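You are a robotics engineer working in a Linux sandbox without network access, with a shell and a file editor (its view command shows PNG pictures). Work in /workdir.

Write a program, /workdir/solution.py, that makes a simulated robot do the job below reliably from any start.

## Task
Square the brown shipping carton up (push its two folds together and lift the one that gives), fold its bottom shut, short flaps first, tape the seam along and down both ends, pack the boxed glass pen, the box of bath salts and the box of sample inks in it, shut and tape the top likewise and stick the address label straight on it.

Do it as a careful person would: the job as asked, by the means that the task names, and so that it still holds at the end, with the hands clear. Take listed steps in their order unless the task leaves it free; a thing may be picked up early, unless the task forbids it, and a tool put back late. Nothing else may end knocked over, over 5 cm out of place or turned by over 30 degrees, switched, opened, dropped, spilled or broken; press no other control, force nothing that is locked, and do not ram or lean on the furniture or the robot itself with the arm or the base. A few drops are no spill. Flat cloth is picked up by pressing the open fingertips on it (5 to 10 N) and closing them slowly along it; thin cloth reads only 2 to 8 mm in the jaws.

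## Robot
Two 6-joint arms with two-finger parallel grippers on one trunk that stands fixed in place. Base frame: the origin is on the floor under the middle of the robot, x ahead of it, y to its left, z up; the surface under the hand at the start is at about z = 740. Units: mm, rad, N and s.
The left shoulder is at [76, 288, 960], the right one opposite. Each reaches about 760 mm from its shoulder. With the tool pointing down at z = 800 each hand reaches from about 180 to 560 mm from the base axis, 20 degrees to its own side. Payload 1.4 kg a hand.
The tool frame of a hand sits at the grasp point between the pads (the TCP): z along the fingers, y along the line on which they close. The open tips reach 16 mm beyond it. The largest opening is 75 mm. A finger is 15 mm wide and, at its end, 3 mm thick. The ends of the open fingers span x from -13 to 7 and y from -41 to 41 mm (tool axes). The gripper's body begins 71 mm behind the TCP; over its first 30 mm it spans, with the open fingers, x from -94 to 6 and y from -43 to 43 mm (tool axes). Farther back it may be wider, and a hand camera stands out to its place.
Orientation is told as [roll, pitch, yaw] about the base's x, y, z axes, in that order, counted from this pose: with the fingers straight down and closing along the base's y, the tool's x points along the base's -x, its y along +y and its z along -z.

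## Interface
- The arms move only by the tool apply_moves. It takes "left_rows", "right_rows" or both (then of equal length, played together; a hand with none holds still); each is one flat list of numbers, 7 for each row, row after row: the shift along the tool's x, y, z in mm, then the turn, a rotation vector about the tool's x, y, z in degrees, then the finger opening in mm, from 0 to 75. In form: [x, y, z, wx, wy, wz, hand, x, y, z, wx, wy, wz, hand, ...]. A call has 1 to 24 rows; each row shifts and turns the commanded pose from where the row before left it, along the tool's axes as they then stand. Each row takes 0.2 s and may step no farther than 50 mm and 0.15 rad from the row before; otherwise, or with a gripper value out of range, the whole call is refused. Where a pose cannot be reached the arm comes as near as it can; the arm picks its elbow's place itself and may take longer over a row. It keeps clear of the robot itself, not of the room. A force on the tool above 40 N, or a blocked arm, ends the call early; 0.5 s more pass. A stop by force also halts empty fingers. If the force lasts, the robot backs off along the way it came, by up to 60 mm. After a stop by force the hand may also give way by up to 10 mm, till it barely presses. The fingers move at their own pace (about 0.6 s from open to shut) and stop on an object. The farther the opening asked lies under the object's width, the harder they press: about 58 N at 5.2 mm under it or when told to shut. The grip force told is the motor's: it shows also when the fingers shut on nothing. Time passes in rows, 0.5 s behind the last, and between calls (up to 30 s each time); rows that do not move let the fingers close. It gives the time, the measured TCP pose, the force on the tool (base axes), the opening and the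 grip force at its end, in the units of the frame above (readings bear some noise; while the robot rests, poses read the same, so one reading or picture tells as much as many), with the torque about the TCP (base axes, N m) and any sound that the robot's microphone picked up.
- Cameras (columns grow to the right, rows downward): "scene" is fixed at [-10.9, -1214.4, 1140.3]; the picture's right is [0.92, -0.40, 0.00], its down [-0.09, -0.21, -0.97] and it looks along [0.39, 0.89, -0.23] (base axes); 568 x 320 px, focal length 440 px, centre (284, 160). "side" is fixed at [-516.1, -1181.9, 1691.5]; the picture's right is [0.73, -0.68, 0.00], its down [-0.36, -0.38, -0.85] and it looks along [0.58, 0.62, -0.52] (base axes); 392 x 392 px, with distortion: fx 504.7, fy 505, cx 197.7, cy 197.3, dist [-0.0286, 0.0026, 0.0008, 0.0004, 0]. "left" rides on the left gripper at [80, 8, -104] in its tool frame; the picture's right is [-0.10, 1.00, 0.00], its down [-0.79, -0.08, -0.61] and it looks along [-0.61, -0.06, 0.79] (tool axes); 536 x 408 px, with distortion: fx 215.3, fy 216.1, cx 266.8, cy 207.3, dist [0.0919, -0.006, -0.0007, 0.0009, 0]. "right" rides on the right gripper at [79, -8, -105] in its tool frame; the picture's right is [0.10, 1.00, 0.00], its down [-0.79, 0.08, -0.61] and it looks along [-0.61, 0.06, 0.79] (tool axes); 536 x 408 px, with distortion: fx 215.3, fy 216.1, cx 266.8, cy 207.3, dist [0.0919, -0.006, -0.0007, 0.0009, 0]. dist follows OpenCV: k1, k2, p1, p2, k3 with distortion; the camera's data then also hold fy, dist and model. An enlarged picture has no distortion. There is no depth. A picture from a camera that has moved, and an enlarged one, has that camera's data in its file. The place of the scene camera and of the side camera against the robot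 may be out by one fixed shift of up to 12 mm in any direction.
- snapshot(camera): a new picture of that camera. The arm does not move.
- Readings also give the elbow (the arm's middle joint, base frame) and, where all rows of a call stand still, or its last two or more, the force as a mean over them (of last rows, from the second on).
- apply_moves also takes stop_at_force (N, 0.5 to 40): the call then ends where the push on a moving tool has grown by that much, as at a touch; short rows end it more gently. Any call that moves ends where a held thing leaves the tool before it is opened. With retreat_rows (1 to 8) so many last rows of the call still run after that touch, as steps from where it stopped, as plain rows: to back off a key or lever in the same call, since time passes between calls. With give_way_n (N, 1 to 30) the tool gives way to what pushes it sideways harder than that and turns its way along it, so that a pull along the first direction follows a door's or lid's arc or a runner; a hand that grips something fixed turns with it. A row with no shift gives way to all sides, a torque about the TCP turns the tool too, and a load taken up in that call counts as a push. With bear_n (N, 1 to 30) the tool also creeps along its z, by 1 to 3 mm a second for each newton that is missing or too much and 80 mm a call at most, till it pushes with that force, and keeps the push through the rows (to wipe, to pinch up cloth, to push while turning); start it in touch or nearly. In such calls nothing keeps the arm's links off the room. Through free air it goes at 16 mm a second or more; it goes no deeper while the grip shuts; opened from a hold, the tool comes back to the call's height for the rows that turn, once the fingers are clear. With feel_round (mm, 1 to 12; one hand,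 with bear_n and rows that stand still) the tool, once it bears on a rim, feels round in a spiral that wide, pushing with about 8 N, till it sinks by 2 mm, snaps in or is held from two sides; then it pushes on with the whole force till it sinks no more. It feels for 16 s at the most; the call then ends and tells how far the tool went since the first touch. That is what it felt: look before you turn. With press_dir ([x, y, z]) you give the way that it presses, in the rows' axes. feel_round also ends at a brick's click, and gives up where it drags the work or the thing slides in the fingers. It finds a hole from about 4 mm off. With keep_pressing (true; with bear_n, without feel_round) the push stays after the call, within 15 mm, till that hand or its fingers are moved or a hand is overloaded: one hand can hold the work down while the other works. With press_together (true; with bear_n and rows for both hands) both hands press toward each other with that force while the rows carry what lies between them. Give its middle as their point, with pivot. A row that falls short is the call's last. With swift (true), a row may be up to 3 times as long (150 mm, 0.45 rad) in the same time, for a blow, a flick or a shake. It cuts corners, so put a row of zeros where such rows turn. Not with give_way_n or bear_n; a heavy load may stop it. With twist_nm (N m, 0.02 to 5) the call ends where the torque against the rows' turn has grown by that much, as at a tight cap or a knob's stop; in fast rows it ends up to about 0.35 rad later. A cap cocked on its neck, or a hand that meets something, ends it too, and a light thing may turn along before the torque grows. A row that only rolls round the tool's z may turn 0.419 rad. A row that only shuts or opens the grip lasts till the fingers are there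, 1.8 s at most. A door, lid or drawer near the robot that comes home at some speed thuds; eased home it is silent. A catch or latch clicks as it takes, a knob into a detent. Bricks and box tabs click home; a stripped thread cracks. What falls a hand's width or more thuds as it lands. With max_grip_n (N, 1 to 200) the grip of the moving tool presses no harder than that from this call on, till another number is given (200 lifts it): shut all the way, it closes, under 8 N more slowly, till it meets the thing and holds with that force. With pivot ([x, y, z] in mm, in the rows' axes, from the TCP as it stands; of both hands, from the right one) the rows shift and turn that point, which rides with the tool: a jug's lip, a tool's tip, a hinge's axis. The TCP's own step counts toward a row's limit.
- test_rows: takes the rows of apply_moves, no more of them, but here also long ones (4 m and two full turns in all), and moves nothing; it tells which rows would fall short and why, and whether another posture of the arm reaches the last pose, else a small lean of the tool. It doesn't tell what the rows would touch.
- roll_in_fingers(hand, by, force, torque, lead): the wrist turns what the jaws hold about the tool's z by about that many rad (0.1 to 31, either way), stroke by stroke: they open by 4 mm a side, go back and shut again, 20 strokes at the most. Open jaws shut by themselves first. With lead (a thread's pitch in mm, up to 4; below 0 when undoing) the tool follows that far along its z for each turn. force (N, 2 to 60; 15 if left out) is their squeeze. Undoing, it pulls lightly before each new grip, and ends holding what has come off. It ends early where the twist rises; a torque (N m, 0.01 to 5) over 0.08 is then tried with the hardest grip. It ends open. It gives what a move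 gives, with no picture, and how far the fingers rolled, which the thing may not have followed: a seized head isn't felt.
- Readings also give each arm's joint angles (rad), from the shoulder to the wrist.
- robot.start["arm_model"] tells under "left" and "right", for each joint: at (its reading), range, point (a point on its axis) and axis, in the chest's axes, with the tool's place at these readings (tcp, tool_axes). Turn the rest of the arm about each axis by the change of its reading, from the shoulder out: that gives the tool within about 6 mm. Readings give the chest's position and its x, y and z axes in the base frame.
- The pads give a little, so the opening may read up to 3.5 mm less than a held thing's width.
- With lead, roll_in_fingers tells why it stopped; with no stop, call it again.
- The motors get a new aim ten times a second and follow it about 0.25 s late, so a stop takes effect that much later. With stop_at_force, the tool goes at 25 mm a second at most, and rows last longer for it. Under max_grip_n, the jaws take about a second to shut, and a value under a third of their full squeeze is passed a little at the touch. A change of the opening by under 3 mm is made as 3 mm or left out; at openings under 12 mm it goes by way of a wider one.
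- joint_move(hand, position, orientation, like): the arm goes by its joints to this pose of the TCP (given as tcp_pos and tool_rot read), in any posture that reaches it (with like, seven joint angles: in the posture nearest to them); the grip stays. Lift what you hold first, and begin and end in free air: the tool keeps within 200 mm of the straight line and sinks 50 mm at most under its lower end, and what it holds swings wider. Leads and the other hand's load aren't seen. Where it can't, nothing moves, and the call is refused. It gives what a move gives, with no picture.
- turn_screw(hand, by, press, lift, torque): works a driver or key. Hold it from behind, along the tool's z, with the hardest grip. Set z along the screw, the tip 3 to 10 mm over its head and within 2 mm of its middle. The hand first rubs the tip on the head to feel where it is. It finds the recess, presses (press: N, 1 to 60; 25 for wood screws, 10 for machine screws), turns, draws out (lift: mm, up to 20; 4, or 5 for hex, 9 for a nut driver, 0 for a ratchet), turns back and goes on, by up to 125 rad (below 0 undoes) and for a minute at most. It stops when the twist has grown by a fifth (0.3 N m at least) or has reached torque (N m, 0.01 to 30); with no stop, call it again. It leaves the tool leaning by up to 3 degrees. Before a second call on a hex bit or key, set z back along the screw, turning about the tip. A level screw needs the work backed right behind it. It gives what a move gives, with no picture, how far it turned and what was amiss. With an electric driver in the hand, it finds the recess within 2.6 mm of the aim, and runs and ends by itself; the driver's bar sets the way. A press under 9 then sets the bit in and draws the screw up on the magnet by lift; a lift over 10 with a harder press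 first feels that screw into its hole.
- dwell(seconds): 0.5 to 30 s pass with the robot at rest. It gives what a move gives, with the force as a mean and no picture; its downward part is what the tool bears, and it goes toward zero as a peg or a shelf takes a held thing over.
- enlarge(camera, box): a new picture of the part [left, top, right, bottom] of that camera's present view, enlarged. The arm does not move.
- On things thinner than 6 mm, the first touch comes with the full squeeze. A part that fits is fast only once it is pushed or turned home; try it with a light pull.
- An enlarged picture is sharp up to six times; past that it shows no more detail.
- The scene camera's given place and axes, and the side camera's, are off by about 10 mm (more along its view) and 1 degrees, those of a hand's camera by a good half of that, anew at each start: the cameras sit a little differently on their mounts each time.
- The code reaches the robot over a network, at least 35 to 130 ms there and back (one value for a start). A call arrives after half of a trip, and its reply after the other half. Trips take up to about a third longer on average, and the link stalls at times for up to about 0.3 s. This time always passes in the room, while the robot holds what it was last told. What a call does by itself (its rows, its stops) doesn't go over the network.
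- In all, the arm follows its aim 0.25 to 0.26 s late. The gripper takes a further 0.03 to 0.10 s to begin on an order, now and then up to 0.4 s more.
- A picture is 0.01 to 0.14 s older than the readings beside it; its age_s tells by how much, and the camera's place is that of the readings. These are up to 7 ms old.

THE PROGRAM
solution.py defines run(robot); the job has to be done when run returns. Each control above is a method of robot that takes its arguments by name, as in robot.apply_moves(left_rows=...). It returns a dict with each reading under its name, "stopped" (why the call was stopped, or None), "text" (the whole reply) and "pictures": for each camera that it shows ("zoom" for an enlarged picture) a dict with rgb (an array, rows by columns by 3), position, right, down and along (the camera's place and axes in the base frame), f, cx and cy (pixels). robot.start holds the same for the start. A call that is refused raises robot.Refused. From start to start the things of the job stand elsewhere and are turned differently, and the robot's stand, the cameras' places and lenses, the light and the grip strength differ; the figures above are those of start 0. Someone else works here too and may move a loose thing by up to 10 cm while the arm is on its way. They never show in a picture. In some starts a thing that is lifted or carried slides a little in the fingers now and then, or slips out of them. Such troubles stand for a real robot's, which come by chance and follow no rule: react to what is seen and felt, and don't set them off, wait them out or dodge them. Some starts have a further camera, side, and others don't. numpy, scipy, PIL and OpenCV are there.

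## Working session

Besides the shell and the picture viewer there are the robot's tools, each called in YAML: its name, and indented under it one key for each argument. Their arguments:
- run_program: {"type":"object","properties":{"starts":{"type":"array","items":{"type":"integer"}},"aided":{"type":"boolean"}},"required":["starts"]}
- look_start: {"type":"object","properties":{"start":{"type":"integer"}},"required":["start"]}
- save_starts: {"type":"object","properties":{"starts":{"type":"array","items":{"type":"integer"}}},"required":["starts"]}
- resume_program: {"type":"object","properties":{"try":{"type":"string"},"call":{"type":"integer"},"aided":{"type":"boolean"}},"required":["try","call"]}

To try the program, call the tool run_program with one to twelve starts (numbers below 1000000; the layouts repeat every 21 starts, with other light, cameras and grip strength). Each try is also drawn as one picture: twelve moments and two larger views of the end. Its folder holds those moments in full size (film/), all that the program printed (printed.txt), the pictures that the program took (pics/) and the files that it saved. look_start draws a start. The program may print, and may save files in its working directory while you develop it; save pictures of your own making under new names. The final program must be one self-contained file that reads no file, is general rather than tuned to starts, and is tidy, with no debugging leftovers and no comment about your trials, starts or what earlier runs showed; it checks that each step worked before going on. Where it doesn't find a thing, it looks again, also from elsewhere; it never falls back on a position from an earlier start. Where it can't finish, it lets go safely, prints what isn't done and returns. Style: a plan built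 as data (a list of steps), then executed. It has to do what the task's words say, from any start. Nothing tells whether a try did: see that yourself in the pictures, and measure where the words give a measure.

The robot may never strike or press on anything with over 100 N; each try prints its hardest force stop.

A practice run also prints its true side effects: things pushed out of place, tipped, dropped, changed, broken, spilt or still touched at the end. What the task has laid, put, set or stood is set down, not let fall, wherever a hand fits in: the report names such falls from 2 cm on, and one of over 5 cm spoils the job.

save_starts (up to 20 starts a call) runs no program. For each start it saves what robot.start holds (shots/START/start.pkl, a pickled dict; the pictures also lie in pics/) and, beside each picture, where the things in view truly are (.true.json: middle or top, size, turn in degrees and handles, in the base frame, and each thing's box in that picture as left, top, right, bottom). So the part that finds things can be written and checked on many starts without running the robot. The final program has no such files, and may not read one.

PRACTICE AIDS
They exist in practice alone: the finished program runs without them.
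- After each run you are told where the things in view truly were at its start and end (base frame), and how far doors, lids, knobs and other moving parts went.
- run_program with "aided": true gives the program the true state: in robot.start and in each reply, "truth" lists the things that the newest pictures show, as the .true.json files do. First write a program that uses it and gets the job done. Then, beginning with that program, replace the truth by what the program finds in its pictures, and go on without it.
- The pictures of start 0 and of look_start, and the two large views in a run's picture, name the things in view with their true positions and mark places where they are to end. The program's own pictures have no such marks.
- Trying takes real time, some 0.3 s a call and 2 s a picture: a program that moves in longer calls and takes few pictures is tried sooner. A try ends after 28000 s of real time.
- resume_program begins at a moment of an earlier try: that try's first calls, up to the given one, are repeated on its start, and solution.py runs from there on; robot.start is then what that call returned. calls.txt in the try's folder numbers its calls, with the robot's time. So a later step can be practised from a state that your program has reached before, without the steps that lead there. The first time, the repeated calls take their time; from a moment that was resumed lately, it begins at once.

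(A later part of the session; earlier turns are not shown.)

```bash
cd /workdir && cat src/carton.py src/calib.py src/things.py
```

```text
# ----------------------------------------------------------------------------------------------------------------------
# The carton
# ----------------------------------------------------------------------------------------------------------------------

LENGTH, WIDTH, HEIGHT, FLAP, BOARD = 230.0, 150.0, 111.0, 76.0, 3.5
WALLS = ("front", "right", "back", "left")
SHORT_WALLS, LONG_WALLS = ("left", "right"), ("front", "back")
TOP, SIDE, BOTTOM = 1, 0, -1


class Carton:
    """The carton's frame lies in its middle, x toward its right wall and z toward its top.

    The corner angle is 0 when it is flat and 90 when it is square; a flap's angle is 0 in line with its wall
    and 90 when it is shut."""

    def __init__(self, frame, corner=90.0, flaps=None):
        self.frame, self.corner = frame, corner
        self.flaps = dict(flaps or {(wall, end): 0.0 for wall in WALLS for end in (TOP, BOTTOM)})

    def copy(self, frame=None, corner=None):
        return Carton(self.frame if frame is None else frame, self.corner if corner is None else corner, self.flaps)

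    @property
    def up(self):
        """What is uppermost: its top, a side or its bottom."""
        return int(round(self.frame[2, 2]))

    @property
    def site(self):
        """Where its middle is, and how far its length is turned from the robot's right."""
        return np.array([*self.frame[:2, 3], wrap(heading(self.frame[:, 0]) + 90)])

    def at(self, site, up=None):
        """The same carton at another site, or with another part uppermost."""
        up = self.up if up is None else up
        return self.copy(flat(*site) @ pose(r=axes(up * Z if up else X, -Y))).rested()

    def folded(self, walls, end, angle):
        """The same carton with the flaps of these walls at an angle."""
        return Carton(self.frame, self.corner, {**self.flaps, **{(wall, end): angle for wall in walls}})

    def wall(self, name):
        """The frame in the middle of a wall's board, with y pointing out of the carton and z toward its top."""
        across = rot(Z, -self.corner)[:, 0]
        middle, turned = {"front": (-across * WIDTH / 2, 0), "right": (X * LENGTH / 2, -self.corner),
                          "back": (across * WIDTH / 2, 180), "left": (-X * LENGTH / 2, 180 - self.corner)}[name]
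        return self.frame @ pose(middle, rot(Z, turned)) @ pose(Y * BOARD / 2)

    def flap(self, name, end, angle=None):
        """The frame in the middle of a flap's crease, with y on its outer side and z toward its free edge."""
        angle = self.flaps[name, end] if angle is None else angle
        height = HEIGHT / 2 - (BOARD if name in SHORT_WALLS else 0)
        return self.wall(name) @ pose(Z * end * height, np.diag([end, 1.0, end]) @ rot(X, angle))

    def short_wall(self, side):
        """The short wall on the robot's left (1) or right (-1)."""
        return max(SHORT_WALLS, key=lambda name: side * self.wall(name)[1, 3])

    def long_wall(self, side):
        """The long wall that is farther from the robot (1) or nearer (-1)."""
        return max(LONG_WALLS, key=lambda name: side * self.wall(name)[0, 3])

    def panels(self):
        """A box for each wall and flap."""
        boxes = {}
        for name in WALLS:
            half = np.array([WIDTH, BOARD, HEIGHT - 2 * BOARD] if name in SHORT_WALLS else [LENGTH, BOARD, HEIGHT]) / 2
            boxes[name] = Box(self.wall(name), -half, half)
            for end in (TOP, BOTTOM):
                boxes[name, end] = Box(self.flap(name, end), [3 - half[0], -BOARD / 2, 0], [half[0] - 3, BOARD / 2, FLAP])
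        return boxes

    def boxes(self):
        return list(self.panels().values())

    def corners(self):
        return np.vstack([box.corners() for box in self.boxes()])

    def rested(self):
        """The same carton, lowered or raised on to the table."""
        return self.copy(shifted(self.frame, Z * (TABLE - self.corners()[:, 2].min())))


def lying_carton(bed, corner):
    """The carton on its front wall, whose middle is at a frame on the table, with its x along the frame's."""
    across = WIDTH / 2 * rot(Y, -corner)[:, 0]
    return Carton(bed @ pose(across + BOARD * Z, axes(Y, X)), corner)


def bed_of(carton):
    """The frame on the table under the middle of the lying carton's front wall."""
    return flat(*apply(carton.frame, rot(Z, -carton.corner)[:, 0] * -WIDTH / 2)[:2], carton.site[2] - 90)


def seam_of(carton):
    """The frame in the middle of the standing carton's upper face, with x along the seam to the robot's right."""
    return flat(*carton.site[:2], carton.site[2] - 90, carton.frame[2, 3] + (HEIGHT + BOARD) / 2)
# ----------------------------------------------------------------------------------------------------------------------
# Finding the flat carton, and calibrating the arms on it
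# ----------------------------------------------------------------------------------------------------------------------


def flat_outline():
    """The upper face's edges of the flat carton, clockwise from above, about the middle of its lower long wall."""
    def edge(*corners):
        return [[x, y, min(12.5, 7 + (x + 115) * 5.5 / 150)] for x, y in corners]
    half = [edge((-111.6, 52), (-111.6, 128)), edge((-111.6, 128), (32, 128)), edge((38, 131.4), (261.8, 131.4)),
            edge((261.8, 131.4), (261.8, 55.5)), edge((32, 128), (32, 55.5)), edge((38, 55.5), (38, 131.4))]
    return np.vstack([half, np.array(half)[:, ::-1] * [1, -1, 1]])


FLAT_OUTLINE = flat_outline()
FLAT_MIDDLE = np.array([75.0, 0, 10])


def spot_flat_carton(picture, near=None):
    """Searches a picture for the flat carton. Gives its frame and how well it fits, from 0 to 1."""
    cell = 5.0
    xs, ys = np.meshgrid(np.arange(0, 900, cell), np.arange(-800, 450, cell))
    points = np.stack([xs, ys, np.full_like(xs, TABLE + 10)], axis=-1)
    card = sample(picture.like("card"), picture.pixels(points))
    votes = ((2 * card - 1) * picture.shows(points)).astype(np.float32)
    u, v = np.meshgrid(*[np.arange(-56, 57) * cell] * 2)
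    best = (-1, None)
    for yaw in np.arange(-130, -49, 2.0):
        local = np.abs(np.stack([u, v], axis=-1) @ rot(Z, yaw)[:2, :2]) - [187, 130]
        outside = local.max(axis=-1)
        kernel = np.where(outside < 0, 1 + 2.0 * (outside > -25), -3.0 * (outside < 25)).astype(np.float32)
        score = cv2.filter2D(votes, -1, kernel / np.abs(kernel).sum(), borderType=cv2.BORDER_CONSTANT)
        allowed = (xs > 230) & (xs < 720) if near is None else np.hypot(xs - near[0], ys - near[1]) < 130
        k = np.argmax(np.where(allowed, score, -1))
        if score.flat[k] > best[0]:
            best = (score.flat[k], flat(xs.flat[k], ys.flat[k], yaw) @ pose(-FLAT_MIDDLE * [1, 1, 0]))
    return best[1], best[0]


def outline_edges(picture, view, search):
    return Edges(picture, picture.warmth, apply(view, FLAT_OUTLINE), search, 0.04, spacing=6)


def fit_flat_carton(picture, frame):
    """Lays the flat carton's outline on a picture. Gives its edges and its pose for the camera, or None."""
    start, x = inv(picture.frame) @ frame, np.zeros(6)
    middle = pose(FLAT_MIDDLE)
    for search, scale in ((16, 3), (10, 2), (6, 1), (3, 0.5), (2, 0.4)):
        outline = lambda x: apply(start @ middle @ twist(x) @ inv(middle), FLAT_OUTLINE)
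        edges = outline_edges(picture, start @ middle @ twist(x) @ inv(middle), search)
        if search > 8:
            keep = edges.index % 6 < 4
            edges.index, edges.part, edges.normal, edges.pixels = (a[keep] for a in (edges.index, edges.part, edges.normal, edges.pixels))
        if len(edges.index) < 40:
            return None
        x, _ = solve(lambda x: edges.residuals(outline(x)), x, [20, 20, 12, 3, 3, 4], scale=scale)
    support = edges.support(outline(x))
    if support.sum() < 0.7 * edges.expected.sum() or (support >= 5).sum() < 7:
        return None
    return edges, start @ middle @ twist(x) @ inv(middle)


class Calibration:
    """Finds the errors of both arms, and where the flat carton lies, from pictures of it."""

    def __init__(self, rig):
        self.rig, self.views, self.place = rig, [], None

    @property
    def carton(self):
        return flat(*self.place)

    def count(self, arm):
        return sum(picture.arm is arm for picture, _ in self.views)

    def camera(self, arm, bent, errors):
        return arm.base(errors) @ arm.motors.forward(bent + np.radians(errors[:6])) @ arm.mount @ twist(errors[11:])

    def add(self, picture):
        """Takes a picture in, if it shows the carton well. Older ones that disagree with it are dropped: it has moved."""
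        fit = fit_flat_carton(picture, self.carton) if self.views else None
        if fit is None:
            frame, score = spot_flat_carton(picture)
            fit = fit_flat_carton(picture, frame) if score > 0.35 else None
        if fit is None:
            return
        seen = picture.frame @ fit[1]
        place = np.array([seen[0, 3], seen[1, 3], heading(seen[:, 0])])
        self.views.append((picture, fit[0]))
        if len(self.views) == 1:
            self.place = place
        if self.update() > 4:
            self.views, self.place = self.views[-1:], place
            self.update()

    def misfits(self, view, errors, place):
        picture, edges = view
        return edges.residuals(apply(inv(self.camera(picture.arm, picture.bent, errors)) @ flat(*place), FLAT_OUTLINE))[::2]

    def update(self):
        """Fits all pictures anew. Gives by how many pixels the worst of them is off."""
        n, arms, cache = len(ERROR_SPREAD), self.rig.arms, {}

        def each(x):
            for k, view in enumerate(self.views):
                errors = x[:n] if view[0].arm is arms[0] else x[n:2 * n]
                key = (k, errors.tobytes(), x[-3:].tobytes())
                if key not in cache:
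                    cache[key] = self.misfits(view, errors, x[-3:])
                yield cache[key]

        x = np.concatenate([arm.errors for arm in arms] + [self.place])
        sigma, centre = np.r_[ERROR_SPREAD, ERROR_SPREAD, [100.0] * 3], np.r_[np.zeros(2 * n), self.place]
        for scale in (15, 5, 1.5):
            x, _ = solve(lambda x: np.concatenate(list(each(x))), x, sigma, centre, scale, rounds=2)
        self.place = x[-3:]
        for k, arm in enumerate(arms):
            arm.calibrate(x[k * n:(k + 1) * n])
        return max(np.median(np.abs(misfits)) for misfits in each(x))

    def pictures(self):
        """Its pictures, placed by what is known now."""
        for picture, _ in self.views:
            picture.frame = self.camera(picture.arm, picture.bent, picture.arm.errors)
        return [picture for picture, _ in self.views]

    def next_view(self, arm):
        """The free posture from which another picture of the carton tells most about this arm."""
        def slopes(bent):
            here = self.camera(arm, bent, arm.errors)
            moves = [inv(here) @ self.camera(arm, bent, arm.errors + 0.01 * step) for step in np.diag(ERROR_SPREAD)]
            return np.array([np.r_[m[:3, 3], np.degrees(logm(m[:3, :3])) / 0.25] for m in moves]).T * 100

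        known = np.eye(len(ERROR_SPREAD))
        for picture, _ in self.views:
            if picture.arm is arm:
                known += slopes(picture.bent).T @ slopes(picture.bent)
        random, middle = self.rig.random, apply(self.carton, FLAT_MIDDLE)
        eyes = random.uniform([180, middle[1] - 230, 940], [600, middle[1] + 280, 1130], (500, 3))
        qs, slack = arm.chain.inverse(arm.aimed(eyes, middle + random.normal(0, 20, eyes.shape), random.uniform(-110, 110, len(eyes)), 14))
        qs = qs[slack > 0]
        qs = qs[self.rig.clearance(arm, qs) > 25]
        best = (-1, None)
        for q in qs[:60]:
            corners = apply(inv(arm.chain.forward(q) @ arm.camera) @ self.carton, FLAT_OUTLINE.reshape(-1, 3))
            pixels = arm.lens.project(corners)
            if (arm.lens.inside(pixels) & (pixels[:, 1] < 290)).mean() > 0.8:
                jac = slopes(q - np.radians(arm.errors[:6]))
                best = max(best, (np.linalg.slogdet(known + jac.T @ jac)[1], q), key=lambda b: b[0])
        return best[1]
# ----------------------------------------------------------------------------------------------------------------------
# Loose things
# ----------------------------------------------------------------------------------------------------------------------


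class Thing:
    """A loose thing. Its frame lies in its middle, with x along it and z up as it lies on the table.

    Its grasp is the pose of the tool that holds it, in its frame."""

    yaws = np.arange(0, 180, 15)

    def __init__(self, name, colour, parts, weight, width, squeeze):
        self.name, self.colour, self.parts = name, colour, np.array(parts, float)
        self.weight, self.width, self.squeeze = weight, width, squeeze
        self.size = self.parts[:, 1].max(axis=0) - self.parts[:, 0].min(axis=0)
        self.frame = self.grasp = self.home = None

    def boxes(self, frame):
        return [Box(frame, low, high) for low, high in self.parts]

    def marks(self, frame):
        """The parts that have its colour."""
        return self.boxes(frame)

    def shades(self, frame):
        """Other parts of it, which may hide those."""
        return []

    def balls(self):
        return np.vstack([box.balls(24) for box in self.boxes(np.eye(4))])

    def span(self, frames, way):
        """For frames of it, how far it stretches along a direction."""
        return np.abs(way @ frames[:, :3, :3]) @ self.size

    def lying(self, x, y, yaw):
        return flat(x, y, yaw, TABLE - self.parts[:, 0, 2].min())


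def boxed(name, colour, size, weight):
    return Thing(name, colour, [[np.multiply(size, -0.5), np.multiply(size, 0.5)]], weight, size[1], 15)


class Gun(Thing):
    """The tape gun as it lies on its side: x points to its nose, y to its roll."""

    yaws = np.arange(0, 360, 15)

    def __init__(self):
        parts = [[[-153, -29, -16], [-15, -5, 16]], [[-12, -42, -29], [90, 58, 29]], [[90, -60, -29], [152, -18, 29]]]
        super().__init__("tape gun", "red", parts, 5.6, 22, 200)

    def marks(self, frame):
        return disc(frame @ pose([38, 7.5, 0]), 35.5, 22.5, 23.5, 8) + [Box(frame, [-153, -28, -14], [-22, -6.5, 14])]

    def shades(self, frame):
        return disc(frame @ pose([38, 7.5, 0]), 54, -26, 21, 4)

    def balls(self):
        roll = [[39 + 33 * np.cos(a), 8 + 33 * np.sin(a), z, 22] for a in np.arange(8) * np.pi / 4 for z in (-10, 10)]
        nose = [[x, y, z, 15] for x, y in ((140, -48), (115, -28), (130, -25)) for z in (-16, 16)]
        return np.array(roll + nose + [[x, -17, 0, 17] for x in range(-138, -10, 20)], float)


def disc(frame, radius, low, high, count):
    """Boxes that together make a round slab."""
    half = radius * np.tan(np.pi / 2 / count)
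    return [Box(nudged(frame, [0, 0, 180 * k / count]), [-radius, -half, low], [radius, half, high]) for k in range(count)]


class Label(Thing):
    """The label on its feeder, with x pointing away from the end that juts out."""

    yaws = np.arange(-48, 49, 12)

    def __init__(self):
        super().__init__("label", "white", [[[-35, -60, -75], [85, 60, 0]], [[-58, -39, -3], [0, 39, 1]]], 0, 0, 200)

    def marks(self, frame):
        return [Box(frame, [-57, -38, -0.2], [57, 38, 0.2])]


def gun_grasp(toward_nose, lean):
    """A grasp of the gun's handle from above, with the hand's camera toward its nose or away from it."""
    if toward_nose:
        return pose([-34, -17, -8], rot(Y, lean) @ axes(-Z, X))
    return pose([-42, -17, -7], rot(Y, -lean) @ DOWN)


def box_grasp(thing, flipped=False, lean=0.0, roll=0.0, off_centre=0.0):
    """A grasp across a box from above, with the hand's camera toward its x or, flipped, away from it."""
    turned = rot(Z, 180 * flipped)
    return pose(turned @ [off_centre, 0, thing.size[2] / 2 - 5 - abs(lean) / 6], turned @ rot(X, roll) @ rot(Y, lean) @ axes(-Z, X))
```

```bash
cd /workdir && cat src/sight.py src/carrying.py
```

```text
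# ----------------------------------------------------------------------------------------------------------------------
# Finding things in pictures
# ----------------------------------------------------------------------------------------------------------------------

TABLE_SIZE = np.array([700.0, 1300])
AREAS = [("left", (250, 550), (-50, 420)), ("left", (450, 780), (-120, 380)), ("right", (250, 600), (-780, -420)),
         ("right", (450, 800), (-780, -250)), ("right", (250, 700), (-450, 0))]


def steps_across(picture, image, frames, length):
    """For each frame, by how much an image of the table grows across a line along the frame's y, summed along that line."""
    points = frames[:, None] @ np.array([[side, y, 0, 1] for side in (-7, 7) for y in np.linspace(0, length, 60)])[..., None]
    points = points[..., :3, 0].reshape(len(frames), 2, -1, 3)
    steps = np.diff(sample(cv2.blur(image, (3, 3)), picture.pixels(points)), axis=1)[:, 0]
    return (np.clip(steps, -0.1, 0.1) * picture.shows(points).all(axis=1)).sum(axis=1)


def find_table(pictures, nearest):
    """The frame at the near right corner of the table, on which something lies at this distance ahead."""
    fronts = np.array([flat(x, -250, yaw) @ pose(-650 * Y) for x in np.arange(120, nearest + 25, 4) for yaw in np.arange(-4, 4.1, 0.8)])
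    front = fronts[sum(steps_across(picture, picture.like("grey") / 4, fronts, 1200) for picture in pictures).argmax()]
    corners = np.array([front @ pose(Y * y) for y in np.arange(-160, 161, 5)])
    sides = sum(np.abs(steps_across(picture, channel, corners @ flat(0, y, -90, 0), 600)) for picture in pictures
                for channel in np.moveaxis(np.log(picture.colour), -1, 0) for y in (0, TABLE_SIZE[1]))
    return corners[sides.argmax()]


def board_face(frame):
    return [Box(frame @ pose(r=rot(Y, 28)), [0, -210, 0], [3, 210, 300])]


def find_board(pictures, table):
    """The frame in the middle of the foot of the board with the instructions, or None."""
    frames = [nudged(table, [450, TABLE_SIZE[1] / 2, yaw]) for yaw in (-6, 0, 6)]
    frame = sweep(pictures[::2], "white", board_face, frames, 180, 15)
    fit = fit_outline(pictures, "white", lambda x: board_face(nudged(frame, x)), [15, 15, 5], searches=(12, 6, 3))
    return nudged(frame, fit.x) if fit.share > 0.5 and fit.count > 100 else None


def room_boxes(table, board):
    """The board with its stand, and the wall beyond the table's left edge."""
    return [Box(board @ pose(r=rot(Y, 28)), [-6, -218, -20], [40, 218, 310]), Box(board, [90, -218, 0], [300, 218, 200]),
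            Box(table, [-600, TABLE_SIZE[1] + 70, -700], [900, 1700, 1300])]


def best_views(pictures, points, count=2):
    """The pictures that show most of these points from nearest."""
    def worth(picture):
        return picture.shows(points).mean() ** 2 / np.linalg.norm(points.mean(axis=0) - picture.frame[:3, 3])
    return [picture for picture in sorted(pictures, key=worth, reverse=True)[:count] if worth(picture) > 0]


def refined(thing, pictures, frame, others=()):
    """Where a thing lies that is expected within 15 mm of a frame, or None."""
    pictures = best_views(pictures, np.vstack([box.corners() for box in thing.marks(frame)[-2:]]))
    if not pictures:
        return None
    frame = sweep(pictures, thing.colour, thing.marks, [nudged(frame, [0, 0, yaw]) for yaw in (0, -5, 5, -10, 10)], 12, 4)
    fit = fit_outline(pictures, thing.colour, lambda x: thing.marks(nudged(frame, x)), [15, 15, 10], [*others, *thing.shades(frame)])
    return nudged(frame, fit.x) if fit.share > 0.72 and fit.count > 20 and fit.spread.max() < 2.5 else None


def found_near(thing, pictures, frame, reach, others=()):
    """Where a thing lies that may be turned in any way, within so many mm of a frame, or None."""
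    views = best_views(pictures, frame[:3, 3] + SIGNS * [reach, reach, 0], 3)
    frame = sweep(views, thing.colour, thing.marks, [nudged(frame, [0, 0, yaw]) for yaw in thing.yaws], reach, 10)
    return refined(thing, pictures, frame, others)


def patches(picture, colour, height, others):
    """The patches of a colour that may be things with their tops at this height, as their numbers of pixels and their middles."""
    mask = (picture.like(colour) > (0.85 if colour == "white" else 0.6)) & ~picture.hidden
    _, _, stats, middles = cv2.connectedComponentsWithStats(mask.astype(np.uint8))
    counts, middles, eye = stats[:, cv2.CC_STAT_AREA], picture.on_plane(np.nan_to_num(middles), height), picture.frame[:3, 3]
    areas = counts * (((middles - eye) @ picture.frame[:3, 2]) / picture.focal[0]) ** 2
    good = (counts > 50) & (areas > 700) & (areas < 22000) & np.all([box.entry(eye, middles - eye) > 1.3 for box in others], axis=0)
    return list(zip(counts[good], middles[good]))


def varied(carton, x):
    """The carton shifted on the table, turned, sheared and with its flaps bent, by the numbers in x."""
    result = carton.copy(corner=carton.corner + x[3]).at(carton.site + x[:3])
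    result.flaps = {flap: angle + by for (flap, angle), by in zip(carton.flaps.items(), x[4:])}
    return result


def fit_carton(pictures, carton, others):
    """Lays the carton's outline on pictures. Gives the carton and the fit."""
    loose = 4.0 if carton.corner > 8 else 0.1
    spread = [15, 15, 6, 2 * loose, *(loose if angle < 70 else 0.1 for angle in carton.flaps.values())]
    fit = fit_outline(pictures, "card", lambda x: varied(carton, x).boxes(), spread, others)
    return varied(carton, fit.x), fit


def flap_angle(pictures, carton, flap):
    """The angle at which the free edges of a flap lie best on edges in the pictures."""
    angles, half = np.arange(-20, 111, 1.5), (WIDTH if flap[0] in SHORT_WALLS else LENGTH) / 2 - 3
    rim = np.array([[x, 0, FLAP] for x in np.linspace(6 - half, half - 6, 14)])
    others, scores = [box for name, box in carton.panels().items() if name != flap], np.zeros(len(angles))
    points = np.array([apply(carton.flap(*flap, angle), rim + np.multiply.outer([-4, 3], Z)[:, None]) for angle in angles])
    for picture in pictures:
        eye = picture.frame[:3, 3]
        shown = picture.shows(points).all(axis=1) & ~np.any([box.entry(eye, points[:, 0] - eye) < 0.98 for box in others], axis=0)
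        steps = np.diff(sample(picture.brightness, picture.pixels(points)), axis=1)[:, 0]
        scores += np.abs((np.clip(steps, -0.2, 0.2) * shown).sum(axis=1))
    return angles[gaussian_filter1d(scores, 1).argmax()]


class Sight:
    """Finds the things on the table, and the carton, with the hands' cameras."""

    def __init__(self, rig):
        self.rig, self.table = rig, None

    def on_table(self, points, margin=0.0):
        local = apply(inv(self.table), points)[..., :2]
        return ((local > margin) & (local < TABLE_SIZE - margin)).all(axis=-1)

    def place(self, thing, frame):
        thing.frame = frame
        self.rig.obstacles[thing.name] = thing.boxes(frame)

    def scan(self, hand, xs, ys):
        """A picture of a part of the table."""
        points = np.array([[x, y, TABLE + 20] for x in np.linspace(*xs, 4) for y in np.linspace(*ys, 4)])
        return self.rig.watch(getattr(self.rig, hand), points, (280, 480), (45, 90))

    def spot(self, thing, pictures):
        """Searches pictures for a thing anywhere on the table. Gives its frame, or None."""
        found = [patch for picture in pictures for patch in patches(picture, thing.colour, TABLE + thing.size[2], self.rig.obstacles["room"])]
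        tried = []
        for _, near in sorted(found, key=lambda patch: -patch[0]):
            if len(tried) < 5 and self.on_table(near, -30) and all(np.linalg.norm(near - place) > 50 for place in tried):
                tried.append(near)
                frame = found_near(thing, pictures, thing.lying(*near[:2], 0), max(0.35 * thing.size[0], 50), self.rig.besides(thing.name, "unseen"))
                if frame is not None:
                    return frame
        return None

    def search(self, thing, pictures=()):
        """Finds a thing in these pictures or else in new ones, first of the place where it was."""
        areas = AREAS * 2
        if thing.frame is not None:
            x, y = thing.frame[:2, 3]
            areas = [("left" if y > -100 else "right", (x - 130, x + 130), (y - 130, y + 130))] * 2 + AREAS
        frame = self.spot(thing, pictures)
        if frame is None:
            frame = first((self.spot(thing, [self.scan(*area)]) for area in areas), f"the {thing.name} is not found")
        self.place(thing, frame)

    def relook(self, arm, thing):
        """Looks at a thing from where the hand is. Tells whether it lies where it was thought to."""
        before, pictures = thing.frame, [self.rig.look(arm)]
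        frame = refined(thing, pictures, before, self.rig.besides(thing.name, "unseen"))
        if frame is None:
            self.search(thing, pictures)
        else:
            self.place(thing, frame)
        distance, angle = gap(before, thing.frame)
        return frame is not None and distance < 7 and angle < 5

    def grasp_of(self, arm, thing):
        """How the hand holds a thing now: it may have slid in the fingers."""
        picture = self.rig.look(arm)
        frames = [picture.tool @ pose(r=rot(Y, angle)) @ inv(thing.grasp) for angle in (0, -6, 6, -12, 12, -20, 20)]
        frame = sweep([picture], thing.colour, thing.marks, frames, 21, 3, picture.tool[:3, [0, 2]].T)
        held = inv(picture.tool) @ frame

        def slid(x):
            return picture.tool @ twist(x) @ held
        fit = fit_outline([picture], thing.colour, lambda x: thing.marks(slid(x)), [4, 1, 4, 1, 3, 1], thing.shades(frame))
        return inv(twist(fit.x) @ held) if fit.share > 0.7 and fit.count > 12 else thing.grasp

    def carton_in(self, pictures, guesses):
        """The carton as these pictures show it, or None. It is taken to be much like one of the guesses."""
        others, best = self.rig.besides("carton"), (0.7, None)
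        for reach, step, yaws in ((20, 5, range(-6, 7, 3)), (140, 14, range(-42, 43, 7))):
            for guess in guesses:
                frames = [guess.at(guess.site + [0, 0, yaw]).frame for yaw in yaws]
                frame = sweep(pictures, "card", lambda frame: guess.copy(frame).boxes(), frames, reach, step)
                carton, fit = fit_carton(pictures, guess.copy(frame), others)
                if fit.count > 60 and fit.share > best[0]:
                    best = fit.share, carton
                if best[0] > 0.88:
                    break
            if best[1]:
                return best[1]
        return None

    def measure(self, guesses, flaps=()):
        """Finds the carton, and the angles of these flaps, in a picture of each hand's camera."""
        for farther in (0, 50, 110):
            pictures = [self.rig.watch(arm, guesses[0].corners(), (290 + farther, 400 + farther), (40, 75)) for arm in self.rig.arms]
            carton = self.carton_in(pictures, guesses)
            if carton:
                carton.flaps.update({flap: flap_angle(pictures, carton, flap) for flap in flaps})
                return carton
        raise Trouble("the carton is not found")

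    def taped(self, carton):
        """Whether tape runs along the whole seam and down both ends."""
        seam, seen = seam_of(carton), []
        for arm in self.rig.arms:
            end = -arm.side * (LENGTH / 2 + BOARD)
            stations = np.array([[x, 0, 0] for x in np.linspace(0, 0.92 * end, 6)] + [[end, 0, -z] for z in (10, 18, 26)])
            points = apply(seam, stations + np.multiply.outer([-12, 12, -40, 40], Y)[:, None])
            bearing = heading(seam[:3, 0] * end)
            picture = self.rig.watch(arm, points.reshape(-1, 3), (190, 330), (25, 60), (bearing - 55, bearing + 55))
            strength = sample(np.linalg.norm(picture.tint, axis=2), picture.pixels(points))
            seen.append((strength[:2].mean(axis=0) > strength[2:].min(axis=0) + 0.1)[picture.shows(points).all(axis=0)])
        return np.concatenate(seen).mean() > 0.9

    def inside(self, arm, thing, carton):
        """Whether a thing shows through the carton's opening."""
        picture, mouth = self.rig.look(arm), seam_of(carton)
        v, u = np.nonzero((picture.like(thing.colour) > 0.5) & ~picture.hidden)
        if len(u) < 150:
            return False
        places = apply(inv(mouth), picture.on_plane(np.column_stack([u, v]), thing.frame[2, 3] + thing.size[2] / 2))
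        return (np.abs(places[:, :2]) < [LENGTH / 2, WIDTH / 2]).all(axis=1).sum() > 150
# ----------------------------------------------------------------------------------------------------------------------
# Taking things and setting them down
# ----------------------------------------------------------------------------------------------------------------------

HOVER = 60 * Z


def load_of(thing, grasp):
    return dict(held=moved(inv(grasp), thing.balls()), weight=thing.weight, middle=inv(grasp)[:3, 3])


class Carrying:
    """Takes things and sets them down."""

    def __init__(self, rig, sight):
        self.rig, self.sight, self.loads = rig, sight, {}

    def rate(self, arm, thing, frames, grasps, spare=16):
        """For each frame of the thing and each grasp, how awkward it is to take it there or to set it down."""
        tools = np.reshape(frames, (-1, 1, 4, 4)) @ np.reshape(grasps, (-1, 4, 4))
        costs = np.zeros(tools.shape[:2])
        for above in (0 * Z, HOVER):
            qs, slack = arm.chain.inverse(pose(above) @ tools)
            free = np.full(len(qs), -1.0)
            if (slack > 0).any():
                free[slack > 0] = self.rig.clearance(arm, qs[slack > 0], (thing.name, "table", "arm"), min(thing.width + spare, 75))
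            costs += np.where(free > 2, 60 * np.maximum(0.3 - slack, 0) ** 2 + 0.01 * np.maximum(25 - free, 0) ** 2, np.inf).reshape(costs.shape)
        return costs

    def plan_move(self, arm, thing, grasps, grasp_costs, spots, spot_costs):
        """The best grasp with which to take the thing to one of these spots, and that spot; or None."""
        here = self.rate(arm, thing, thing.frame, grasps)[0] + grasp_costs
        usable = np.argsort(here)[:min(np.isfinite(here).sum(), 16)]
        balls, spots = thing.balls(), np.array(spots)
        centres = balls[:, :3] @ spots[:, :3, :3].transpose(0, 2, 1) + spots[:, None, :3, 3]
        room = np.min([(box.distance(centres) - balls[:, 3]).min(axis=1) for box in self.rig.besides(thing.name) + TRUNK], axis=0)
        good = (room > 10) & self.sight.on_table(spots[:, :3, 3], 50) & (self.sight.on_table(centres, 5).mean(axis=1) > 0.75)
        spot_costs = np.where(good, spot_costs + 0.005 * np.maximum(45 - room, 0) ** 2, np.inf)
        free = np.argsort(spot_costs)[:min(np.isfinite(spot_costs).sum(), 600)]
        if not len(usable) or not len(free):
            return None
        costs = self.rate(arm, thing, spots[free], np.array(grasps)[usable]) + here[usable] + spot_costs[free, None]
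        spot, grasp = np.unravel_index(costs.argmin(), costs.shape)
        return (grasps[usable[grasp]], spots[free[spot]]) if np.isfinite(costs.min()) else None

    def hover(self, arm, thing, grasp):
        """Takes the open hand over the thing, and follows it till two looks agree on where it lies."""
        rig = self.rig
        for _ in range(5):
            spare = first((spare if np.isfinite(self.rate(arm, thing, thing.frame, grasp, spare)) else None for spare in (34, 24, 16)),
                          f"the {thing.name} no longer lies as the grasp needs it")
            rig.fingers({arm: min(thing.width + spare, 75)})
            rig.travel(arm, pose(HOVER) @ thing.frame @ grasp)
            rig.settle(arm)
            if self.sight.relook(arm, thing):
                return
        raise Trouble(f"the {thing.name} does not stay where it is seen")

    def take(self, arm, thing, grasp):
        rig = self.rig
        rig.park(rig.other(arm))
        self.hover(arm, thing, grasp)
        at, opening = thing.frame @ grasp, arm.grip
        thing.home = thing.frame if thing.home is None else thing.home
        rig.straight({arm: [shifted(at, 0.7 * HOVER), shifted(at, 12 * Z)]}, step=15)
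        if rig.settle(arm):
            rig.straight({arm: at}, rows=2)
            rig.settle(arm, within=1.5)
            rig.fingers({arm: 0}, max_grip_n=thing.squeeze)
            rig.fingers({arm: 0})
        if arm.grip or abs(arm.width + 1 - thing.width) > 5:
            rig.fingers({arm: opening}, max_grip_n=200)
            rig.straight({arm: shifted(at, HOVER)})
            self.sight.relook(arm, thing)
            raise Trouble(f"the hand has missed the {thing.name}")
        self.hold(arm, thing, inv(thing.frame) @ arm.tool)
        rig.straight({arm: shifted(at, HOVER)}, step=12)

    def hold(self, arm, thing, grasp):
        self.loads[arm], thing.grasp = thing, grasp
        self.rig.obstacles.pop(thing.name, None)
        vars(arm).update(load_of(thing, grasp))

    def regard(self, arm):
        """Looks how the hand holds its load now."""
        self.hold(arm, self.loads[arm], self.sight.grasp_of(arm, self.loads[arm]))

    def let_go(self, arm, spare):
        arm.unload()
        arm.relax()
        self.rig.fingers({arm: min(self.loads.pop(arm).width + spare, 75)}, max_grip_n=200)

    def set_down(self, arm, frame):
        rig, thing = self.rig, self.loads[arm]
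        rig.travel(arm, pose(HOVER) @ frame @ thing.grasp)
        self.regard(arm)
        at = frame @ thing.grasp
        rig.straight({arm: [shifted(at, 0.8 * HOVER), shifted(at, 8 * Z)]}, step=15)
        rig.settle(arm)
        rig.straight({arm: at}, {arm: -(thing.weight + 1) * Z}, rows=4, at=arm.middle)
        self.let_go(arm, 20)
        self.sight.place(thing, frame)
        rig.straight({arm: shifted(at, HOVER)}, step=15)
        self.sight.relook(arm, thing)

    def move(self, arm, thing, *choices):
        """Takes a thing to one of many spots, and tells whether it can. The choices are the arguments of plan_move."""
        plan = self.plan_move(arm, thing, *choices)
        if plan:
            self.take(arm, thing, plan[0])
            self.set_down(arm, plan[1])
        return bool(plan)

    def put_back(self, arm):
        """Sets down what the hand holds where it took it, or finds it if it has slipped out."""
        thing = self.loads[arm]
        if arm.width > 10:
            self.set_down(arm, thing.frame)
        else:
            self.let_go(arm, 75)
            thing.frame = thing.lying(*arm.tool[:2, 3], 0)
            self.sight.search(thing)
```

```bash
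cd /workdir && cat src/job.py
```

```text
# ----------------------------------------------------------------------------------------------------------------------
# The job
# ----------------------------------------------------------------------------------------------------------------------

TAPING_GRASP = gun_grasp(True, -12)
GUN_GRASPS = [gun_grasp(False, lean) for lean in (0, 10, 20, 30, 40)] + [gun_grasp(True, lean) for lean in (-24, -12, 0, 12)]
IDEAL_SITES = {SIDE: (410, -200, -5), BOTTOM: (430, -170, 3), TOP: (450, -165, 3)}
TAPING_YAW = 40
SHIFTS = sorted(np.mgrid[-105:121:15, -90:76:15].reshape(2, -1).T, key=lambda shift: np.hypot(shift[0], 1.3 * shift[1]))
UNSEEN = [Box(pose(), [0, -1100, 0], [1200, 500, TABLE + 80]), Box(pose(), [-300, 420, 0], [1200, 600, 2000]),
          Box(pose([550, 0, TABLE], rot(Y, 22)), [0, -650, 0], [300, 20, 310])]           # kept clear of till the room is known


def shut(carton):
    return carton.folded(WALLS, carton.up, 90)


class Job:
    """For each step, a method that does it and one that tells whether it is done."""

    def __init__(self, robot):
        rig = self.rig = Rig(robot)
        self.calibration, self.sight, self.hands = Calibration(rig), Sight(rig), Handling(rig)
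        self.carrying = Carrying(rig, self.sight)
        self.packing, self.taping, self.labelling = Packing(rig, self.carrying), Taping(rig, self.hands), Labelling(rig, self.hands)
        self.goods = {thing.name: thing for thing in (boxed("pen", "purple", [200, 44, 33], 1.0), boxed("bath salts", "yellow", [100, 55, 40], 2.0),
                                                      boxed("inks", "teal", [80, 52, 45], 1.5))}
        self.gun, self.label = Gun(), Label()
        self.sites, self.moved, self.packed, self.label_laid = {}, set(), set(), False
        rig.obstacles["unseen"] = UNSEEN

    def recover(self):
        """Backs the hands off, and sets down what they hold."""
        for arm in self.rig.arms:
            self.rig.withdraw(arm)
        for arm in list(self.carrying.loads):
            self.carrying.put_back(arm)

    def see_carton(self):
        """The carton, looked at anew if it has been touched."""
        hands = self.hands
        if hands.guesses:
            hands.place_carton(self.sight.measure(hands.guesses, hands.bent))
            hands.guesses = []
        return hands.carton

    # Getting to know the place

    def find_mounts(self):
        for arm in self.rig.arms:
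            if not arm.mounted and not arm.find_mount(self.rig.look(arm)):
                arm.find_mount(self.sight.scan(arm.name, (250, 600), (-400, 100)))

    def mounts_found(self):
        return all(arm.mounted for arm in self.rig.arms)

    def calibrate(self):
        rig, calibration = self.rig, self.calibration
        for arm in (rig.right, rig.left):
            calibration.add(rig.look(arm))
        for arm in (rig.right, rig.left):
            rig.park(rig.other(arm))
            for _ in range(14):
                if calibration.count(arm) >= 8:
                    break
                view = calibration.next_view(arm) if calibration.views else None
                if view is None:
                    calibration.add(self.sight.scan(arm.name, (250, 700), (-500, 50)))
                else:
                    rig.travel(arm, view)
                    calibration.add(rig.look(arm))

    def calibrated(self):
        return all(self.calibration.count(arm) >= 7 for arm in self.rig.arms)

    def survey(self):
        sight = self.sight
        pictures = self.calibration.pictures() + [sight.scan(*area) for area in AREAS[:4]]
        carton = lying_carton(self.calibration.carton, 2)
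        sight.table = table = find_table(pictures, carton.corners()[:, 0].min())
        self.rig.obstacles["room"] = room_boxes(table, first([find_board(pictures, table)], "the board with the instructions is not found"))
        for thing in [self.label, self.gun, *self.goods.values()]:
            sight.search(thing, pictures)
        self.hands.place_carton(carton)
        self.calibration.views.clear()
        del self.rig.obstacles["unseen"]

    def surveyed(self):
        return self.hands.carton is not None

    # Making room

    def plan_taping(self, carton, grasp=TAPING_GRASP):
        with self.rig.right.supposing(**load_of(self.gun, grasp), grip=self.gun.width), self.rig.without(self.gun.name):
            return self.taping.plan(shut(carton), grasp)

    def plan_closing(self, carton):
        """How to fold the long flaps, where the seam can be taped as well; or None."""
        fold = self.hands.plan_folding(carton.folded(SHORT_WALLS, carton.up, 90), LONG_WALLS)
        return fold and self.plan_taping(carton) and fold

    def suits(self, carton):
        """Whether all can be done with the carton at its site that is to be done there."""
        hands, turned = self.hands, carton.at([*carton.site[:2], TAPING_YAW])
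        if not self.sight.on_table(carton.frame[:3, 3], 90 if carton.up else 70):
            return False
        if carton.up == SIDE:
            return hands.plan_bending(carton, raising(2) + overbending(66)) and hands.plan_tumble(carton, carton.at(self.sites[BOTTOM], BOTTOM))
        return (hands.plan_tumble(carton.at(carton.site, SIDE), carton) and hands.plan_push(carton, turned)
                and hands.plan_folding(carton, SHORT_WALLS) and self.plan_closing(turned)
                and (carton.up == BOTTOM or self.labelling.plan(shut(turned), self.label.frame)))

    def choose_sites(self):
        """Chooses where the carton shall lie and stand, as if the gun and the goods were out of the way."""
        empty = Carton(np.eye(4))
        with self.rig.without(self.gun.name, *self.goods):
            for up, carton, yaws in ((TOP, empty.folded(WALLS, BOTTOM, 90), [0]), (BOTTOM, empty, [0]), (SIDE, empty, [0, -10, 10])):
                sites = (np.add(IDEAL_SITES[up], [*shift, yaw]) for shift in SHIFTS for yaw in yaws)
                self.sites[up] = first((site for site in sites if self.suits(carton.at(site, up))), "there is no room to work in")

    def sites_chosen(self):
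        return SIDE in self.sites

    def crowding(self, thing, frames):
        """For frames of a thing, by how many mm it reaches into the space that the hands need round the carton."""
        frames, balls, (xs, ys, _) = np.reshape(frames, (-1, 4, 4)), thing.balls(), np.transpose(list(self.sites.values()))
        space = Box(pose(), [-500, ys.min() - 330, 0], [xs.max() + 180, ys.max() + 300, 2000])
        centres = balls[:, :3] @ frames[:, :3, :3].transpose(0, 2, 1) + frames[:, None, :3, 3]
        return np.maximum((balls[:, 3] - space.distance(centres)).max(axis=1), 0)

    def crowding_goods(self):
        return [thing for thing in self.goods.values() if thing.name not in self.moved and self.crowding(thing, thing.frame) > 0]

    def move_goods(self, thing, spots, costs):
        """The left hand takes a box to the best of these spots. Tells whether it can."""
        choices = np.array([(flipped, lean, roll) for flipped in (0, 1) for lean in range(-40, 41, 10) for roll in (0, -8, 8, -15, 15)])
        grasps, awkward = [box_grasp(thing, *choice) for choice in choices], np.abs(choices) @ [0, 0.05, 0.4]
        return self.carrying.move(self.rig.left, thing, grasps, awkward, spots, costs)

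    def clear_goods(self):
        while self.crowding_goods():
            for thing in sorted(self.crowding_goods(), key=lambda thing: -thing.frame[1, 3]):
                spots = np.array([thing.lying(x, y, yaw) for x in range(240, 661, 30) for y in range(100, 431, 25) for yaw in range(0, 360, 30)])
                if self.move_goods(thing, spots, self.crowding(thing, spots) / 3 - spots[:, 1, 3] / 60 + thing.span(spots, X) / 60):
                    self.moved.add(thing.name)
                    break
            else:
                raise Trouble("the goods cannot be moved out of the way")

    def goods_clear(self):
        return not self.crowding_goods()

    def lay_gun_ready(self):
        """Lays the gun out of the way and so that the right hand can take it in the grasp for taping."""
        gun, right = self.gun, self.rig.right
        spots = np.array([gun.lying(x, y, yaw) for x in range(300, 661, 30) for y in range(-800, -439, 30) for yaw in range(0, 360, 12)])
        costs = self.carrying.rate(right, gun, spots, TAPING_GRASP)[:, 0] + self.crowding(gun, spots) / 3
        if not self.carrying.move(right, gun, GUN_GRASPS, 0, spots, costs):
            raise Trouble("the tape gun cannot be laid ready")
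        self.moved.add(gun.name)

    def gun_ready(self):
        gun = self.gun
        return np.isfinite(self.carrying.rate(self.rig.right, gun, gun.frame, TAPING_GRASP)) and (gun.name in self.moved or not self.crowding(gun, gun.frame))

    def return_gun(self):
        spots = [nudged(self.gun.home, [x, y, yaw]) for x in (0, -12, 12) for y in (0, -12, 12) for yaw in (0, -8, 8)]
        costs = np.array([sum(gap(spot, self.gun.home)) for spot in spots])
        if not self.carrying.move(self.rig.right, self.gun, GUN_GRASPS, 0, spots, costs):
            raise Trouble("the tape gun cannot be put back")

    def gun_returned(self):
        return self.gun.home is None or np.less(gap(self.gun.frame, self.gun.home), (28, 15)).all()

    # Squaring the carton, and turning it

    def slide(self):
        self.hands.expect(self.hands.carton)
        carton = self.see_carton()
        goal = lying_carton(bed_of(carton.copy(corner=90).at(self.sites[SIDE])), carton.corner)
        self.hands.slide(first([self.hands.plan_slide(carton, goal)], "the hands cannot slide the carton"))

    def slid(self):
        carton = self.see_carton()
        near = np.less(gap(bed_of(carton), bed_of(carton.copy(corner=90).at(self.sites[SIDE]))), (22, 6)).all()
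        return near and self.suits(lying_carton(bed_of(carton), 90))

    def bend(self, phases):
        carton = self.see_carton()
        self.hands.bend(first([self.hands.plan_bending(carton, phases(carton.corner))], "the hands cannot reach the carton's folds"))

    def open_up(self):
        if self.see_carton().corner < 8 and not self.slid():
            self.slide()
        self.bend(raising)

    def opened_up(self):
        return self.see_carton().corner > 50

    def square(self):
        self.bend(overbending if self.opened_up() else raising)

    def squared(self):
        return self.see_carton().corner > 85

    def arrange(self, planner, yaw):
        """Pushes the standing carton to its site, turned by a yaw, and gives the planner's plan for it there."""
        for attempt in range(5):
            carton = self.see_carton()
            site = np.r_[self.sites[carton.up][:2], yaw]
            plan = (np.abs(carton.site - site) < np.multiply([20, 20, 7], 1 + attempt / 2)).all() and planner(carton)
            if plan:
                return plan
            pushes = (self.hands.plan_push(carton, carton.at(site + [*shift, 0])) for shift in SHIFTS[:13])
            self.hands.push(first(pushes, "the hands cannot turn the carton"))
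        raise Trouble("the carton does not come to its site")

    def plan_tumble(self, carton, toward):
        up = carton.up + np.sign(toward - carton.up)
        goals = (carton.at(self.sites[toward] + [*shift, 0], up) for shift in SHIFTS[:13])
        return next(filter(None, (self.hands.plan_tumble(carton, goal) for goal in goals)), None)

    def turn_over(self, up):
        """Tumbles the carton by quarter turns till this end of it is uppermost."""
        for _ in range(2):
            carton, planner = self.see_carton(), partial(self.plan_tumble, toward=up)
            if carton.up == SIDE:
                self.hands.tumble(first([planner(carton)], "the hands cannot turn the carton over"))
            elif carton.up != up:
                self.hands.tumble(self.arrange(planner, self.sites[carton.up][2]))

    def turned_over(self, up):
        return self.see_carton().up == up

    # Closing an end

    def lowest(self, walls, end):
        """The angle of the less folded of two flaps."""
        return min(self.see_carton().flaps[wall, end] for wall in walls)

    def fold_short_flaps(self, end):
        self.hands.fold(self.arrange(partial(self.hands.plan_folding, walls=SHORT_WALLS), self.sites[end][2]))

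    def short_flaps_folded(self, end):
        return self.lowest(SHORT_WALLS, end) > 82

    def fold_long_flaps(self, end):
        plan = self.arrange(self.plan_closing, TAPING_YAW)
        if not self.hands.fold(plan):
            self.fold_short_flaps(end)

    def long_flaps_folded(self, end):
        return self.lowest(LONG_WALLS, end) > 40

    def tape(self, end):
        rig, gun = self.rig, self.gun
        if not self.long_flaps_folded(end):
            self.fold_long_flaps(end)
        if not self.gun_ready():
            self.lay_gun_ready()
        self.arrange(self.plan_taping, TAPING_YAW)
        self.carrying.take(rig.right, gun, TAPING_GRASP)
        for _ in range(2):
            self.carrying.regard(rig.right)
            strip = first([self.plan_taping(self.hands.carton, gun.grasp)], "the gun cannot be drawn over the carton")
            rig.travel(rig.right, strip.start)
        self.taping.tape(strip, shut(self.hands.carton), gun.grasp)
        self.carrying.set_down(rig.right, gun.frame)

    def taped(self, end):
        return self.lowest(LONG_WALLS, end) > 80 and self.sight.taped(self.hands.carton)

    # Packing and labelling

    def pack(self, name):
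        thing, right, carrying = self.goods[name], self.rig.right, self.carrying
        grasps = packing_grasps(thing)
        self.arrange(partial(self.packing.plan, thing=thing, grasp=grasps[0]), self.sites[TOP][2])
        if carrying.rate(right, thing, thing.frame, grasps).min() > 10:
            spots = [thing.lying(x, y, yaw) for x in range(240, 541, 20) for y in range(-40, 181, 20) for yaw in range(0, 360, 15)]
            if not self.move_goods(thing, spots, carrying.rate(right, thing, spots, grasps).min(axis=1)):
                raise Trouble(f"the left hand cannot pass the {name} to the right one")
        carrying.take(right, thing, grasps[carrying.rate(right, thing, thing.frame, grasps).argmin()])
        self.packing.lower(self.hands.carton, thing)
        self.hands.expect(self.hands.carton)
        if self.sight.inside(right, thing, self.hands.carton):
            self.packed.add(name)
        else:
            self.sight.search(thing)

    def is_packed(self, name):
        return name in self.packed

    def stick_label(self):
        rig, label, labelling = self.rig, self.label, self.labelling
        if not self.label_laid:
            self.arrange(partial(labelling.plan, label=label.frame), TAPING_YAW)
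            rig.park(rig.right)
            rig.watch(rig.left, label.marks(label.frame)[0].corners(), (150, 230), (55, 85))
            self.sight.relook(rig.left, label)
            plan = first([labelling.plan(self.hands.carton, label.frame)], "the label cannot be reached")
            labelling.take(plan.take)
            self.label_laid = True
            labelling.lay(plan.lay, plan.pin)
        carton = self.hands.carton
        self.hands.expect(carton)
        labelling.dab(first([labelling.plan_dabbing(carton, seam_of(carton) @ LABEL_SPOT)], "the label cannot be pressed on"))

    def labelled(self):
        if not self.label_laid:
            return False
        spot = seam_of(self.see_carton()) @ LABEL_SPOT
        picture = self.rig.watch(self.rig.right, self.label.marks(spot)[0].corners(), (180, 260), (60, 88))
        frame = found_near(self.label, [picture], spot, 30)
        self.note("label seen", frame is not None and gap(frame, spot))
        return frame is not None and gap(frame, spot)[1] < 10

    def clear_hands(self):
        for arm in self.rig.arms:
            self.rig.park(arm)

    def hands_clear(self):
        return all(np.abs(arm.q - PARKED[arm.name]).max() < 0.3 for arm in self.rig.arms)


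Step = namedtuple("Step", "name do done arguments", defaults=[()])
TRIES = 4


def closing(name, end):
    return [Step(f"fold the short flaps of the {name}", Job.fold_short_flaps, Job.short_flaps_folded, [end]),
            Step(f"fold the long flaps of the {name}", Job.fold_long_flaps, Job.long_flaps_folded, [end]),
            Step(f"tape the {name}", Job.tape, Job.taped, [end])]


TIDYING = [Step("put the tape gun back", Job.return_gun, Job.gun_returned),
           Step("take the hands clear", Job.clear_hands, Job.hands_clear)]
PLAN = [Step("find how the cameras sit on the hands", Job.find_mounts, Job.mounts_found),
        Step("find the carton and calibrate the arms on it", Job.calibrate, Job.calibrated),
        Step("find the table and the things on it", Job.survey, Job.surveyed),
        Step("choose where to work", Job.choose_sites, Job.sites_chosen),
        Step("move the goods out of the way", Job.clear_goods, Job.goods_clear),
        Step("lay the tape gun ready", Job.lay_gun_ready, Job.gun_ready),
        Step("slide the flat carton to its site", Job.slide, Job.slid),
        Step("push the carton's folds together", Job.open_up, Job.opened_up),
        Step("square the carton", Job.square, Job.squared),
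        Step("stand the carton bottom up", Job.turn_over, Job.turned_over, [BOTTOM]),
        *closing("bottom", BOTTOM),
        Step("stand the carton upright", Job.turn_over, Job.turned_over, [TOP]),
        *(Step(f"pack the {name}", Job.pack, Job.is_packed, [name]) for name in SEATS),
        *closing("top", TOP),
        Step("stick the label on", Job.stick_label, Job.labelled)]


def work(job, step):
    """Does a step until its check is passed. Tells whether it was."""
    troubled = False
    for attempt in range(TRIES + 1):
        try:
            if troubled:
                job.recover()
            troubled = False
            if step.done(job, *step.arguments):
                return True
            if attempt < TRIES:
                step.do(job, *step.arguments)
        except Trouble as trouble:
            print(f"{step.name}: {trouble}")
            troubled = True
    return False


def run(robot):
    job, undone = Job(robot), list(PLAN)
    while undone and work(job, undone[0]):
        undone.pop(0)
    undone += [step for step in TIDYING if not work(job, step)]
    print("Not done: " + "; ".join(step.name for step in undone) if undone else "Done.")
```

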